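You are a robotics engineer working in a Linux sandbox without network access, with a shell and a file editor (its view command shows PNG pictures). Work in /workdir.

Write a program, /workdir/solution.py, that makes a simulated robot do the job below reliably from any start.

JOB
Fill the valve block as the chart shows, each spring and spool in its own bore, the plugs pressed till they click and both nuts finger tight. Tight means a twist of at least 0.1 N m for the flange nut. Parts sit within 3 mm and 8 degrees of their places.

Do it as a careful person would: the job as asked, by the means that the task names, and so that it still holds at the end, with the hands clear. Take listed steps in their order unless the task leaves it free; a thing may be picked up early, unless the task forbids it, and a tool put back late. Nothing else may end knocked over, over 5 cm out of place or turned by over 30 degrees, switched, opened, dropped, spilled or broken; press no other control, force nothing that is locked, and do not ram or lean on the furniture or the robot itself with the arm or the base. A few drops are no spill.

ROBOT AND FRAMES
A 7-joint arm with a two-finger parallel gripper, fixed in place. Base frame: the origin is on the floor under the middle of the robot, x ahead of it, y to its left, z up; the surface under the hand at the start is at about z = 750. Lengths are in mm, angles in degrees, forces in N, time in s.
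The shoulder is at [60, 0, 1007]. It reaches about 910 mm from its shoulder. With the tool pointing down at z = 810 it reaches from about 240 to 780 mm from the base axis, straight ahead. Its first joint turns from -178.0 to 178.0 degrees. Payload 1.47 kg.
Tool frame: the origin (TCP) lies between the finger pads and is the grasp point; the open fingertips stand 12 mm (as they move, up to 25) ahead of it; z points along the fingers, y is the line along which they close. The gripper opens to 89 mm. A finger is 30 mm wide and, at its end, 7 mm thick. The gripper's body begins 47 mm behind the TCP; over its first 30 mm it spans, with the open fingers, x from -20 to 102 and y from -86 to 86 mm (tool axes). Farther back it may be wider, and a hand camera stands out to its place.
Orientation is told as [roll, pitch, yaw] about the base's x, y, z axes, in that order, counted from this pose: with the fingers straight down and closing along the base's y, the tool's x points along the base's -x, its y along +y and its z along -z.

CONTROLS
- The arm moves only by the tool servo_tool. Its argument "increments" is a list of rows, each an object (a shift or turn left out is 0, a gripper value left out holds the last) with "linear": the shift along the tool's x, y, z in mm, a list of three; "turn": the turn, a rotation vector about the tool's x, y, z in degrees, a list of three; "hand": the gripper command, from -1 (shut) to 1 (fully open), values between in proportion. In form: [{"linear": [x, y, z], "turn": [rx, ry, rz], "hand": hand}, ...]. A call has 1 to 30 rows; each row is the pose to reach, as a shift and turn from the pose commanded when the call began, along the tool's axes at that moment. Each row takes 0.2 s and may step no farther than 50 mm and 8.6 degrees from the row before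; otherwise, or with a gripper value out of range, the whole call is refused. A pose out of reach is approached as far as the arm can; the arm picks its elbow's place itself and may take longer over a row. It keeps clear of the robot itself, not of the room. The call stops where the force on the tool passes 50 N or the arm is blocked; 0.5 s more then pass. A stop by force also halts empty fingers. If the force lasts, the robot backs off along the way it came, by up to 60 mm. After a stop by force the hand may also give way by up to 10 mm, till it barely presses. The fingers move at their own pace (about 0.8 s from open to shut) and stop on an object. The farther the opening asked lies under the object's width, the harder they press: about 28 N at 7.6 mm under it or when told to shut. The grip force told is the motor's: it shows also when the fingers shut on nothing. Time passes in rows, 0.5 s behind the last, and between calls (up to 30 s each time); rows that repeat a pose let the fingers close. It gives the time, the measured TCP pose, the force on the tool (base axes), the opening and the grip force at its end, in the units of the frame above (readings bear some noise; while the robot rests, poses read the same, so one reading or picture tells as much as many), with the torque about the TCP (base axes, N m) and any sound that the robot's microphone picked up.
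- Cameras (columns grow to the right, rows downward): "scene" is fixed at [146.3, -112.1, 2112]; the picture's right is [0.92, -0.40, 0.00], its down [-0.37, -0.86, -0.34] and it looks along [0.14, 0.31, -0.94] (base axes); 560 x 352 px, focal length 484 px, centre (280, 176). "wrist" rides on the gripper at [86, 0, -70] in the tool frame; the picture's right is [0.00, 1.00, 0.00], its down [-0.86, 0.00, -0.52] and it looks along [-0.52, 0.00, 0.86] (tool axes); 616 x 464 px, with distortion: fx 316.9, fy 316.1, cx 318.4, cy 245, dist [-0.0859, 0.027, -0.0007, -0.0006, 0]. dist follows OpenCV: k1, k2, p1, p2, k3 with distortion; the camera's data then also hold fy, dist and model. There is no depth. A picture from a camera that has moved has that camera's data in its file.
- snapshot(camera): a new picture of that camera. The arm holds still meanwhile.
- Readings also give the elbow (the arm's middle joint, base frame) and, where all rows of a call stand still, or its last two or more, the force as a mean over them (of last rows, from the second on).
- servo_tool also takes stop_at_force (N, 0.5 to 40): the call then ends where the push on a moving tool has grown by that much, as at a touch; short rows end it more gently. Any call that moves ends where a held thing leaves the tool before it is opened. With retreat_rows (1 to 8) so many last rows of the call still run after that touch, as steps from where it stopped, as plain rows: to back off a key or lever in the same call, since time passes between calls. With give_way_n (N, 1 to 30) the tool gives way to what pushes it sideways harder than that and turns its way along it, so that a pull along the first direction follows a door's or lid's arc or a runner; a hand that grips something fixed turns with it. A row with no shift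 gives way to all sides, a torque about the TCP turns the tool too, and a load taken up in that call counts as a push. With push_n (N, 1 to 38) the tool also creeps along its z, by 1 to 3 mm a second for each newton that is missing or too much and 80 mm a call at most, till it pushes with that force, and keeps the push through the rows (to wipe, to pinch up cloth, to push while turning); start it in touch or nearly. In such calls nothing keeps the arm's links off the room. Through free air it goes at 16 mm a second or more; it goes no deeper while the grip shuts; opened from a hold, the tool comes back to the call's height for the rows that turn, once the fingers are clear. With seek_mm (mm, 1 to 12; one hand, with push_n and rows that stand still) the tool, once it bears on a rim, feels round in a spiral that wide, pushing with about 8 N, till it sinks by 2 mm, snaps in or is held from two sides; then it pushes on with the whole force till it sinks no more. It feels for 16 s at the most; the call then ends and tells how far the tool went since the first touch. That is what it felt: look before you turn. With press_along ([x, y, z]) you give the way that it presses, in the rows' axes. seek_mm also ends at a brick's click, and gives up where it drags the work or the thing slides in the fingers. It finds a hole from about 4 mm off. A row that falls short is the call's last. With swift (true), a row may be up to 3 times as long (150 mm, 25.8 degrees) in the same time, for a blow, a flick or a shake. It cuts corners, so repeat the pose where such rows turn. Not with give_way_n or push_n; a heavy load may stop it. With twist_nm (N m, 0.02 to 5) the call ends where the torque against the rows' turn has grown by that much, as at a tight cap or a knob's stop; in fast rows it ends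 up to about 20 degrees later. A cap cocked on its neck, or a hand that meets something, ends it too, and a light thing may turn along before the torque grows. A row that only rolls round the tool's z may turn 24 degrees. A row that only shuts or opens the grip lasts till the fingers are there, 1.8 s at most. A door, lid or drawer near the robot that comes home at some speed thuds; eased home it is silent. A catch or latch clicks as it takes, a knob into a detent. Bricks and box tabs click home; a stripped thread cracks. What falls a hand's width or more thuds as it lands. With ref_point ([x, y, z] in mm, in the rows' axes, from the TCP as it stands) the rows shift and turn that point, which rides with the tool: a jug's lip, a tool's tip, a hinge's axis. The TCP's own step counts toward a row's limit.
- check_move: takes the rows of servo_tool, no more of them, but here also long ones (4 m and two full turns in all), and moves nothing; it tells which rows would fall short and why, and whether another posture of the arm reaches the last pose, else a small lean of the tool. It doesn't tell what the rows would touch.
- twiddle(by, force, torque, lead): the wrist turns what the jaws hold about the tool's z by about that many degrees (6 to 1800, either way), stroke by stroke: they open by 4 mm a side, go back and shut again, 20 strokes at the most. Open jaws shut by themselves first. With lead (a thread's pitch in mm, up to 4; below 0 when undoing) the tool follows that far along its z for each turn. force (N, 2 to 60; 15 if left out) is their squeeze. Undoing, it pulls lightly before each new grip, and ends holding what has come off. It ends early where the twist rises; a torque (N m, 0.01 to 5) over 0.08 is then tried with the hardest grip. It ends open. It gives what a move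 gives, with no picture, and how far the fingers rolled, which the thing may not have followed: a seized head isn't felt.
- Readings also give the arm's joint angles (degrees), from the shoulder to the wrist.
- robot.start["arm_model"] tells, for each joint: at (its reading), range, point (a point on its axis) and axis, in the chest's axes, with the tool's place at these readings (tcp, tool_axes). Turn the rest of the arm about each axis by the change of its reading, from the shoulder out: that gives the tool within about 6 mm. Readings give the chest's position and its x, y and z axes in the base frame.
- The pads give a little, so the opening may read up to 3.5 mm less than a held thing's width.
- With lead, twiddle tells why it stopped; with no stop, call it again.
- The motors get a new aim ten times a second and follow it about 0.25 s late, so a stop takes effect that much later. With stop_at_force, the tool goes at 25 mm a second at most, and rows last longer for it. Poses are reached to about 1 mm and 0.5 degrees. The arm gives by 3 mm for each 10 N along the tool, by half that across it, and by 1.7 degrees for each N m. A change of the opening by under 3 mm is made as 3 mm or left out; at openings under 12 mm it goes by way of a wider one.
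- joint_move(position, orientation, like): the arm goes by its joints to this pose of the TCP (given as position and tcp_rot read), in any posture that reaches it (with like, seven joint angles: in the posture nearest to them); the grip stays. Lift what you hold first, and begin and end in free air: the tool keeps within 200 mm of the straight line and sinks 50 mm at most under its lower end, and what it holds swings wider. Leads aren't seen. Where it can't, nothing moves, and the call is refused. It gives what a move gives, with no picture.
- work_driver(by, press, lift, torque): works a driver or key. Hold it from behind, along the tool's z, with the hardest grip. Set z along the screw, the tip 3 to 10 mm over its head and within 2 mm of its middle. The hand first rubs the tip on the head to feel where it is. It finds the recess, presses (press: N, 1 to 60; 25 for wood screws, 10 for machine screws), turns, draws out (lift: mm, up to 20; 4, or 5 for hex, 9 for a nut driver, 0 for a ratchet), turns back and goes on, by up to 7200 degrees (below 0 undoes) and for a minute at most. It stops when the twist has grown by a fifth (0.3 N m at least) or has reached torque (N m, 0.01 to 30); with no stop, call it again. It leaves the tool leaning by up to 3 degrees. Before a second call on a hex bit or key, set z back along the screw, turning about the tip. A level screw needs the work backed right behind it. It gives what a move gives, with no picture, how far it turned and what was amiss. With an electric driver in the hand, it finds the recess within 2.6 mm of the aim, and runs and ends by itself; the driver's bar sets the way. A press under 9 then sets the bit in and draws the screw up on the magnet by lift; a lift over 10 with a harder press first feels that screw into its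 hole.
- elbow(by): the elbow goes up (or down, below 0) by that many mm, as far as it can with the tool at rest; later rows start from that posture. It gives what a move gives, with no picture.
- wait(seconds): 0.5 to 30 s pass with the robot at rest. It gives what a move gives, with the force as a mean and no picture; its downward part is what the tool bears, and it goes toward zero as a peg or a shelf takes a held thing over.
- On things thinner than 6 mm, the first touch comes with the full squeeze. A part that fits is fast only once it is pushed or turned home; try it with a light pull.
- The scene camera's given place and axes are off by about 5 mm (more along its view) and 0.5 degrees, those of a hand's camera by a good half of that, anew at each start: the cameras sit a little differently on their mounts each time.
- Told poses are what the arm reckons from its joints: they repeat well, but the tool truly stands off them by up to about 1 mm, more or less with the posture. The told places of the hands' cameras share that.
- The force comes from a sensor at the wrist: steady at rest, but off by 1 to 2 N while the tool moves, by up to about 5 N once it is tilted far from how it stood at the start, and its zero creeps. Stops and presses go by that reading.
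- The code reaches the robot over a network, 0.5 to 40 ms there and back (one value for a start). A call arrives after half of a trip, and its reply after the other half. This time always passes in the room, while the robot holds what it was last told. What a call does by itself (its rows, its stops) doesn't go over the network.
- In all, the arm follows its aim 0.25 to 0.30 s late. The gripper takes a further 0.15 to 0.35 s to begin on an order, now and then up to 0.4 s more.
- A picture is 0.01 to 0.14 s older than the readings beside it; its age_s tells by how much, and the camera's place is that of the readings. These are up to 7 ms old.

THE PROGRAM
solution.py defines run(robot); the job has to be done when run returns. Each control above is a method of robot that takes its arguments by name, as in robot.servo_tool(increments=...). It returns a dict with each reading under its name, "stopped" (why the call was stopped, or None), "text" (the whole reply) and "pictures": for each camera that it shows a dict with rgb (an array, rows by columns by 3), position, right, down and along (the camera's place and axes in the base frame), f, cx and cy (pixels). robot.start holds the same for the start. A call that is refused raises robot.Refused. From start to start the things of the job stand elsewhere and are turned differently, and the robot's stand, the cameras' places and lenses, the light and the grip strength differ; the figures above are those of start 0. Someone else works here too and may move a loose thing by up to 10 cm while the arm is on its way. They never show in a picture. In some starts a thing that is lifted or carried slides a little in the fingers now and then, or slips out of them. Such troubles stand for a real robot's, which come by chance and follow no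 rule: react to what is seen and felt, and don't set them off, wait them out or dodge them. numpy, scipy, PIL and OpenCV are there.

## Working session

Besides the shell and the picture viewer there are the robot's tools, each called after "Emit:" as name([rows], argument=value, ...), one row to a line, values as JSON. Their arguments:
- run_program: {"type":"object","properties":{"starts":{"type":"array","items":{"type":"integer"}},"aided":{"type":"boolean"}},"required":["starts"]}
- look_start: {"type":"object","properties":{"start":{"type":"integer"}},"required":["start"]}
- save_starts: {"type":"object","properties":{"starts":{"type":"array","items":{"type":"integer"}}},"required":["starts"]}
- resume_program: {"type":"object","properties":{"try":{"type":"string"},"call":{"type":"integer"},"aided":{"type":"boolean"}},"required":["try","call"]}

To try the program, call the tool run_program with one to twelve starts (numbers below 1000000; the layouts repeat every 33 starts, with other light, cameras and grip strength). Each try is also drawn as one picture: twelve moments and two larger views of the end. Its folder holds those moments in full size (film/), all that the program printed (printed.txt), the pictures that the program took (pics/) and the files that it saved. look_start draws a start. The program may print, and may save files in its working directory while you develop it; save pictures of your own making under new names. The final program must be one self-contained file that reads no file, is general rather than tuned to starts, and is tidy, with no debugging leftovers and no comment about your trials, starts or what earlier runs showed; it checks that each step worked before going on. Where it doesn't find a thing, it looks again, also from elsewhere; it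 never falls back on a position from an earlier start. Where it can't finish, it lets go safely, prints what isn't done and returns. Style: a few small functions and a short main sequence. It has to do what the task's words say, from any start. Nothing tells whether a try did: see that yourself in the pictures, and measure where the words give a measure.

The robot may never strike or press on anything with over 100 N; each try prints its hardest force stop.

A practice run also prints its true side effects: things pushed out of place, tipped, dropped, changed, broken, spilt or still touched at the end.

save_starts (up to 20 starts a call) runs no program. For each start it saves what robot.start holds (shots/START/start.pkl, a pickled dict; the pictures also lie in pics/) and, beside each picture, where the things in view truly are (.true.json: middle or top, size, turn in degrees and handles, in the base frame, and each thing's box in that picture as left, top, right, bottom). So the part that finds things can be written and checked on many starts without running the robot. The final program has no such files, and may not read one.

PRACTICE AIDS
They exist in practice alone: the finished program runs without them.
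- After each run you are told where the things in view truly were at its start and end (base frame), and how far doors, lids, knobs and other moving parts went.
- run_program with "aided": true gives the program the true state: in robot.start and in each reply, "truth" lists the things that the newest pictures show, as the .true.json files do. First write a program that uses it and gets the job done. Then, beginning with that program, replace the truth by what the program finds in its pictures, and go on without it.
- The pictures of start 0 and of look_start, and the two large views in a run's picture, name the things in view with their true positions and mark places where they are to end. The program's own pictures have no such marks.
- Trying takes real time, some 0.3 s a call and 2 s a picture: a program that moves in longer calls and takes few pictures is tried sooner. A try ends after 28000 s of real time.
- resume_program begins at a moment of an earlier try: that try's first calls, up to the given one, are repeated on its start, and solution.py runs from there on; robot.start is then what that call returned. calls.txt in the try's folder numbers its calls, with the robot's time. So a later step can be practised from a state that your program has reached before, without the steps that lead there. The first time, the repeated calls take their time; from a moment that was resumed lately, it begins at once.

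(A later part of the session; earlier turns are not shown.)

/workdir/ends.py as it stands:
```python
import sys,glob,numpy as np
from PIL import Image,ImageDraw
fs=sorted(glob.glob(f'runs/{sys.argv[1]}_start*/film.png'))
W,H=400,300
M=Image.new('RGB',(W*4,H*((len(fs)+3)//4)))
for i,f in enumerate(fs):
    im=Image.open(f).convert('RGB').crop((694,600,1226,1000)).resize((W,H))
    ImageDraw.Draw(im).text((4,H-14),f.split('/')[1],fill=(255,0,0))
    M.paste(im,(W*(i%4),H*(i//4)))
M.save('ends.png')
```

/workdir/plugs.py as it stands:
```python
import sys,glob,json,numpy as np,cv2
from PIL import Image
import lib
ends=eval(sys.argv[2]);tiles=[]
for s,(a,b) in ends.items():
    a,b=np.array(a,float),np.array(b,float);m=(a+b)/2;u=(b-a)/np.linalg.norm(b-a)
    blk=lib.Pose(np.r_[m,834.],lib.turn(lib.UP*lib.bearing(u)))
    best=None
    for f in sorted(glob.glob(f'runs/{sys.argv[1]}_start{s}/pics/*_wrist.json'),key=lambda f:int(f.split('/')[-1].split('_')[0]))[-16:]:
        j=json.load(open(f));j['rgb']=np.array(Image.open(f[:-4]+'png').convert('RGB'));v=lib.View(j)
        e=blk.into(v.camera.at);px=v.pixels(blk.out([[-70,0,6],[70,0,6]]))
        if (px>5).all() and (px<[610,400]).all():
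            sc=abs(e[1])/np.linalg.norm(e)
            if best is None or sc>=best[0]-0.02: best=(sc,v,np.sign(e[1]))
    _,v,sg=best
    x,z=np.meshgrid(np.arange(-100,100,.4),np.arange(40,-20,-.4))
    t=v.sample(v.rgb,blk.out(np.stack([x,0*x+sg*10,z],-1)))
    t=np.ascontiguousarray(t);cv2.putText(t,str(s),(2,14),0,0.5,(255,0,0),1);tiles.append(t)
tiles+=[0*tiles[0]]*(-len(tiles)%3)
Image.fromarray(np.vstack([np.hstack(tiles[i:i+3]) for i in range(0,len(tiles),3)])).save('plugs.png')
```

```bash
cd /workdir
E="{35:((610,40),(610,-120)),234:((509,424),(622,311)),235:((332,530),(445,417)),236:((544,460),(658,346)),237:((610,340),(610,180)),238:((560,290),(560,130)),239:((474,389),(587,276)),240:((544,389),(658,276)),241:((544,389),(658,276)),242:((544,460),(658,346)),243:((560,190),(560,30)),244:((191,601),(304,488))}"; python bores.py 057 "$E" | tr '\n' ' '; python plugs.py 057 "$E"; python ends.py 057; cat runs/05[67]_start*/printed.txt | grep Mishap | sed -E 's/(purple|blue|yellow|green) spring|(gold|silver|red|black) spool|bore plug|flange nut|retaining bar/X/' | sort | uniq -c; grep -l slipped runs/05[67]_start*/printed.txt | wc -l; md5sum solution.py runs/057_start244/solution.py; grep -nE "open\(|print\(|import " solution.py; awk 'length>130' solution.py | wc -l
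```

```text
35 8 234 8 235 9 236 9 237 11 238 9 239 9 240 8 241 8 242 11 243 9 244 8       9 Mishap: the X slipped out of the fingers.
      5 Mishap: the fingers missed the X.
      1 Mishap: the hand did not get where it was going.
      8 Mishap: there is no way to take hold of the X.
7
4fea7f667655ddd0ca3af4f75b0d8de3  solution.py
4fea7f667655ddd0ca3af4f75b0d8de3  runs/057_start244/solution.py
6:import colorsys
7:import contextlib
8:import copy
9:import itertools
10:from collections import Counter
11:from dataclasses import dataclass, replace
12:from functools import cached_property, lru_cache
14:import cv2
15:import numpy as np
16:from scipy.ndimage import map_coordinates
17:from scipy.optimize import least_squares, linear_sum_assignment
18:from scipy.spatial.transform import Rotation
1591:        print(f"Mishap: {trouble}.")
1635:        print("The valve block is filled, its plugs have clicked and both nuts are tight.")
1637:        print(f"Stopped: {trouble}. Not done: " + ", ".join(step[0] for step in todo) + ".")
0
```

View /workdir/bores.png

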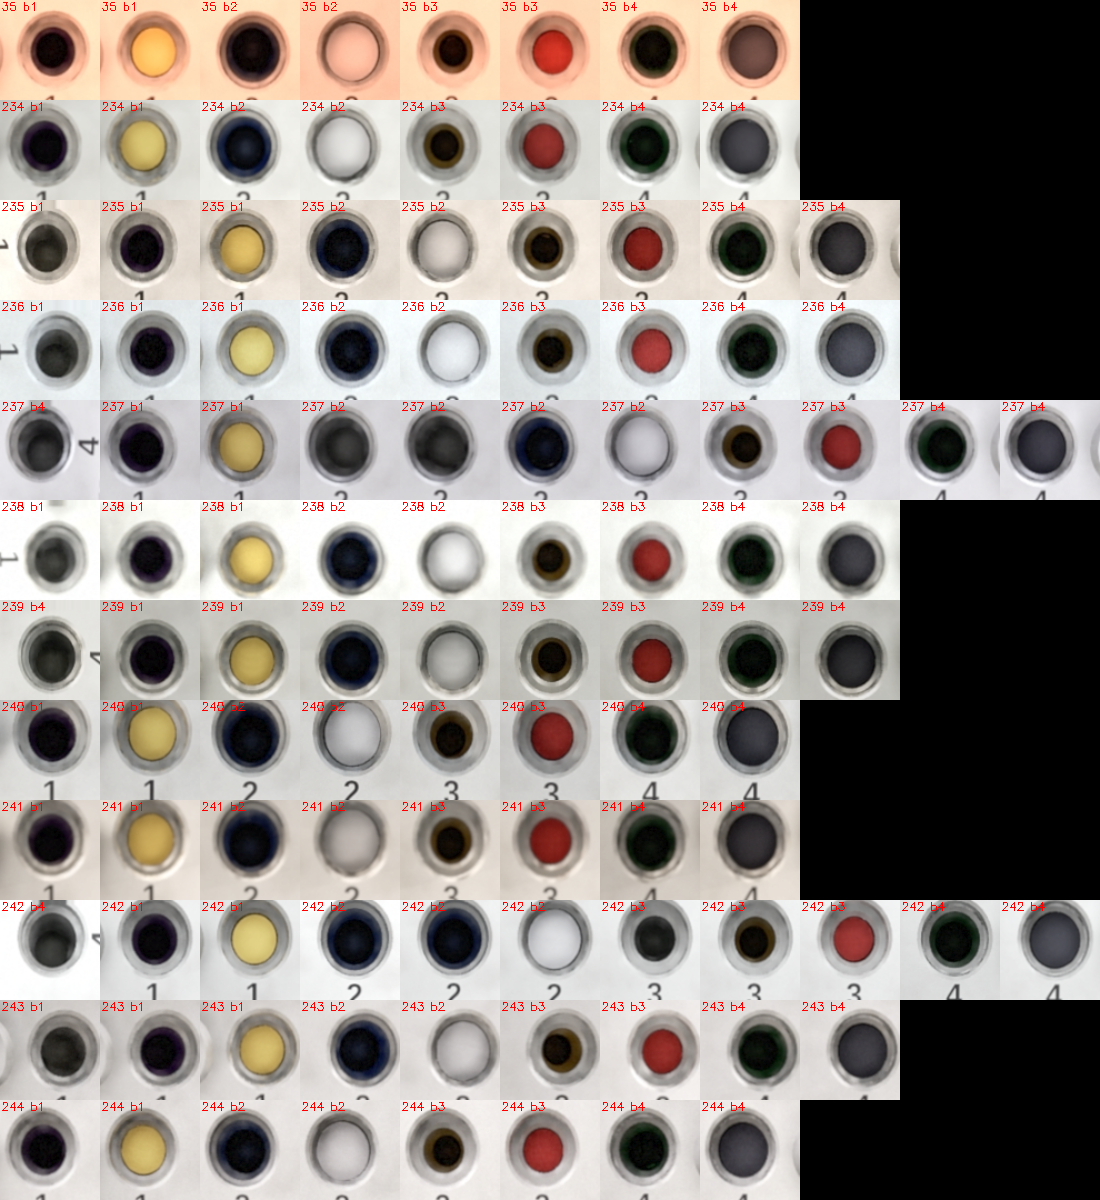

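View /workdir/plugs.png

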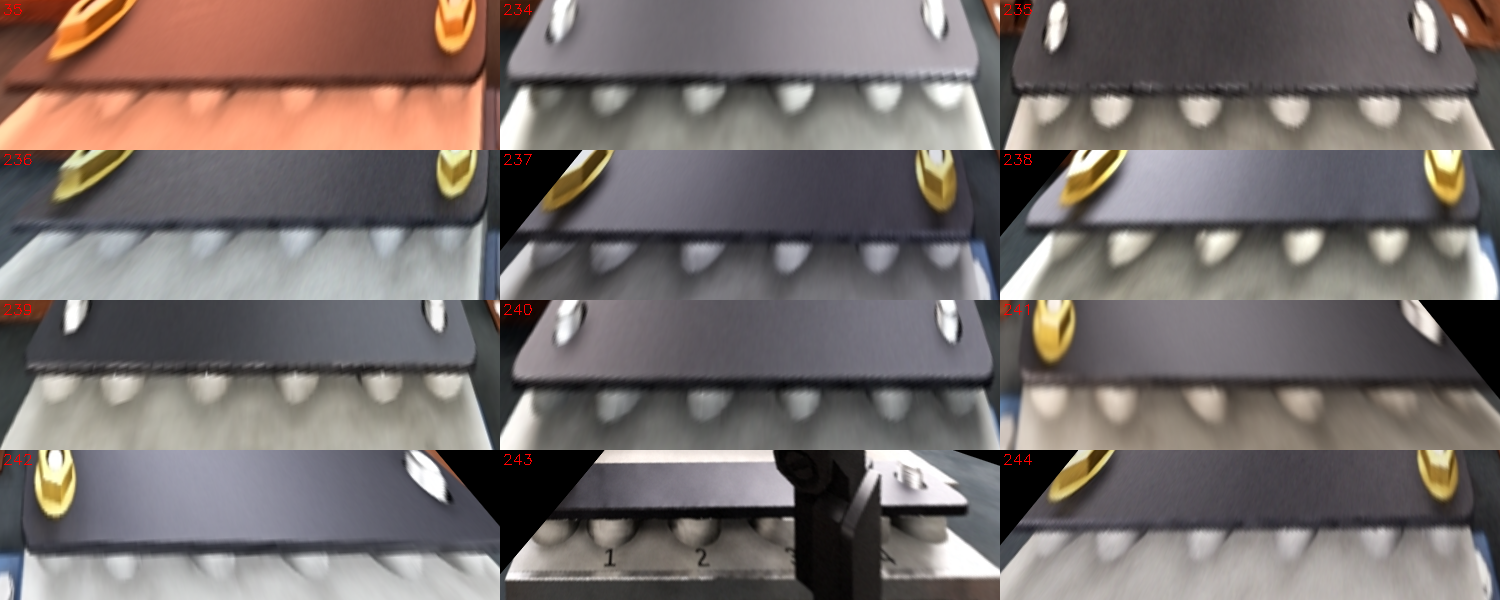

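View /workdir/ends.png

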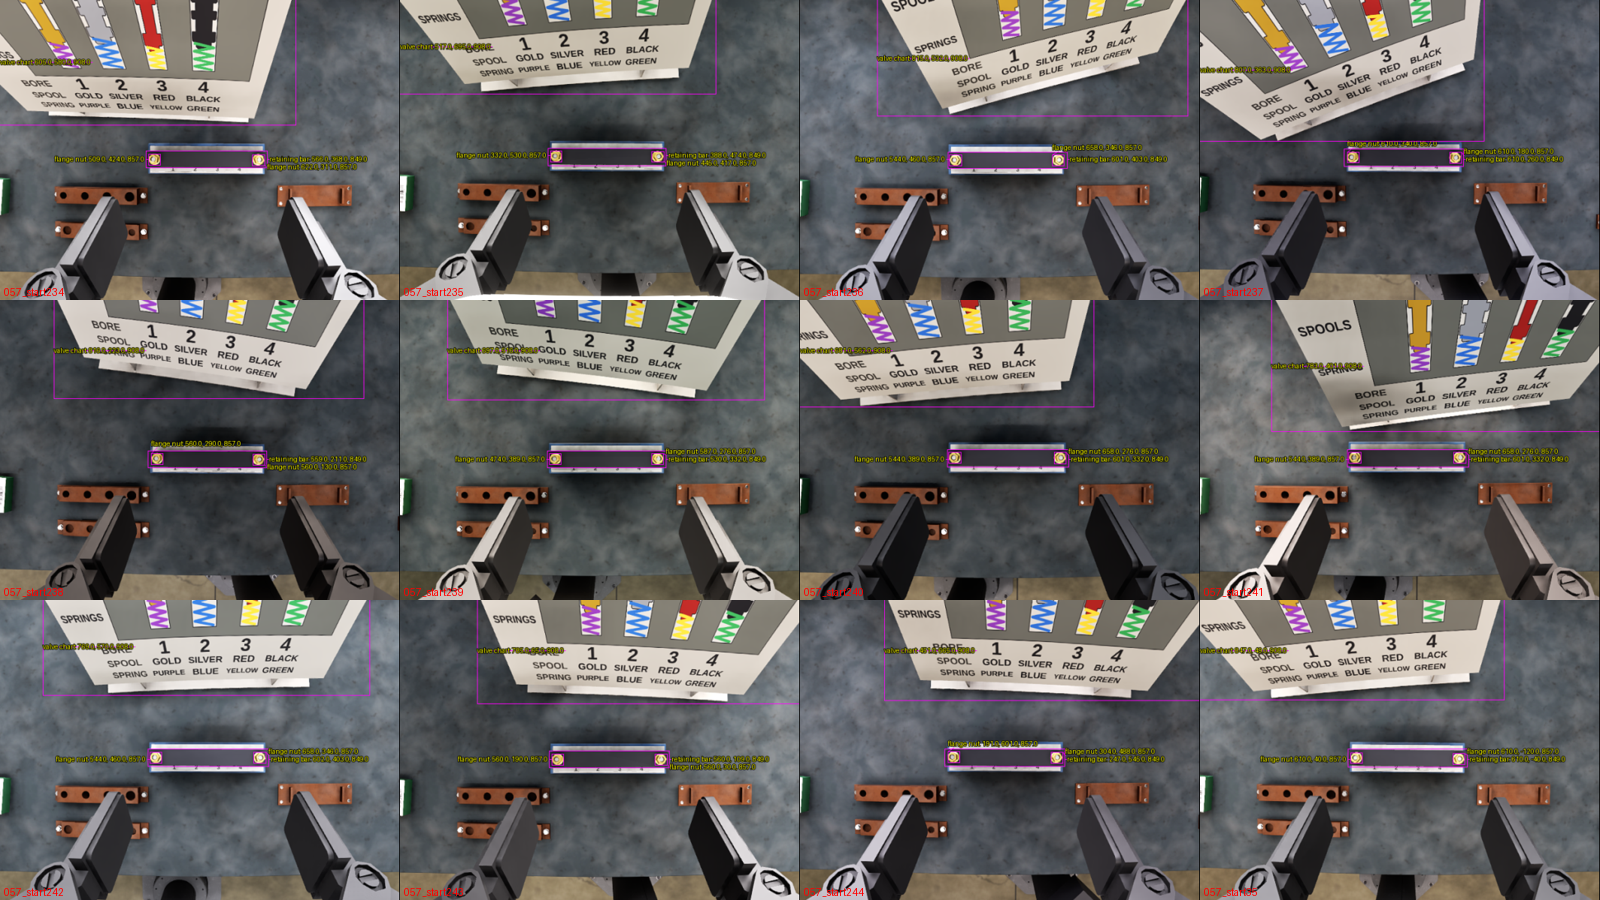

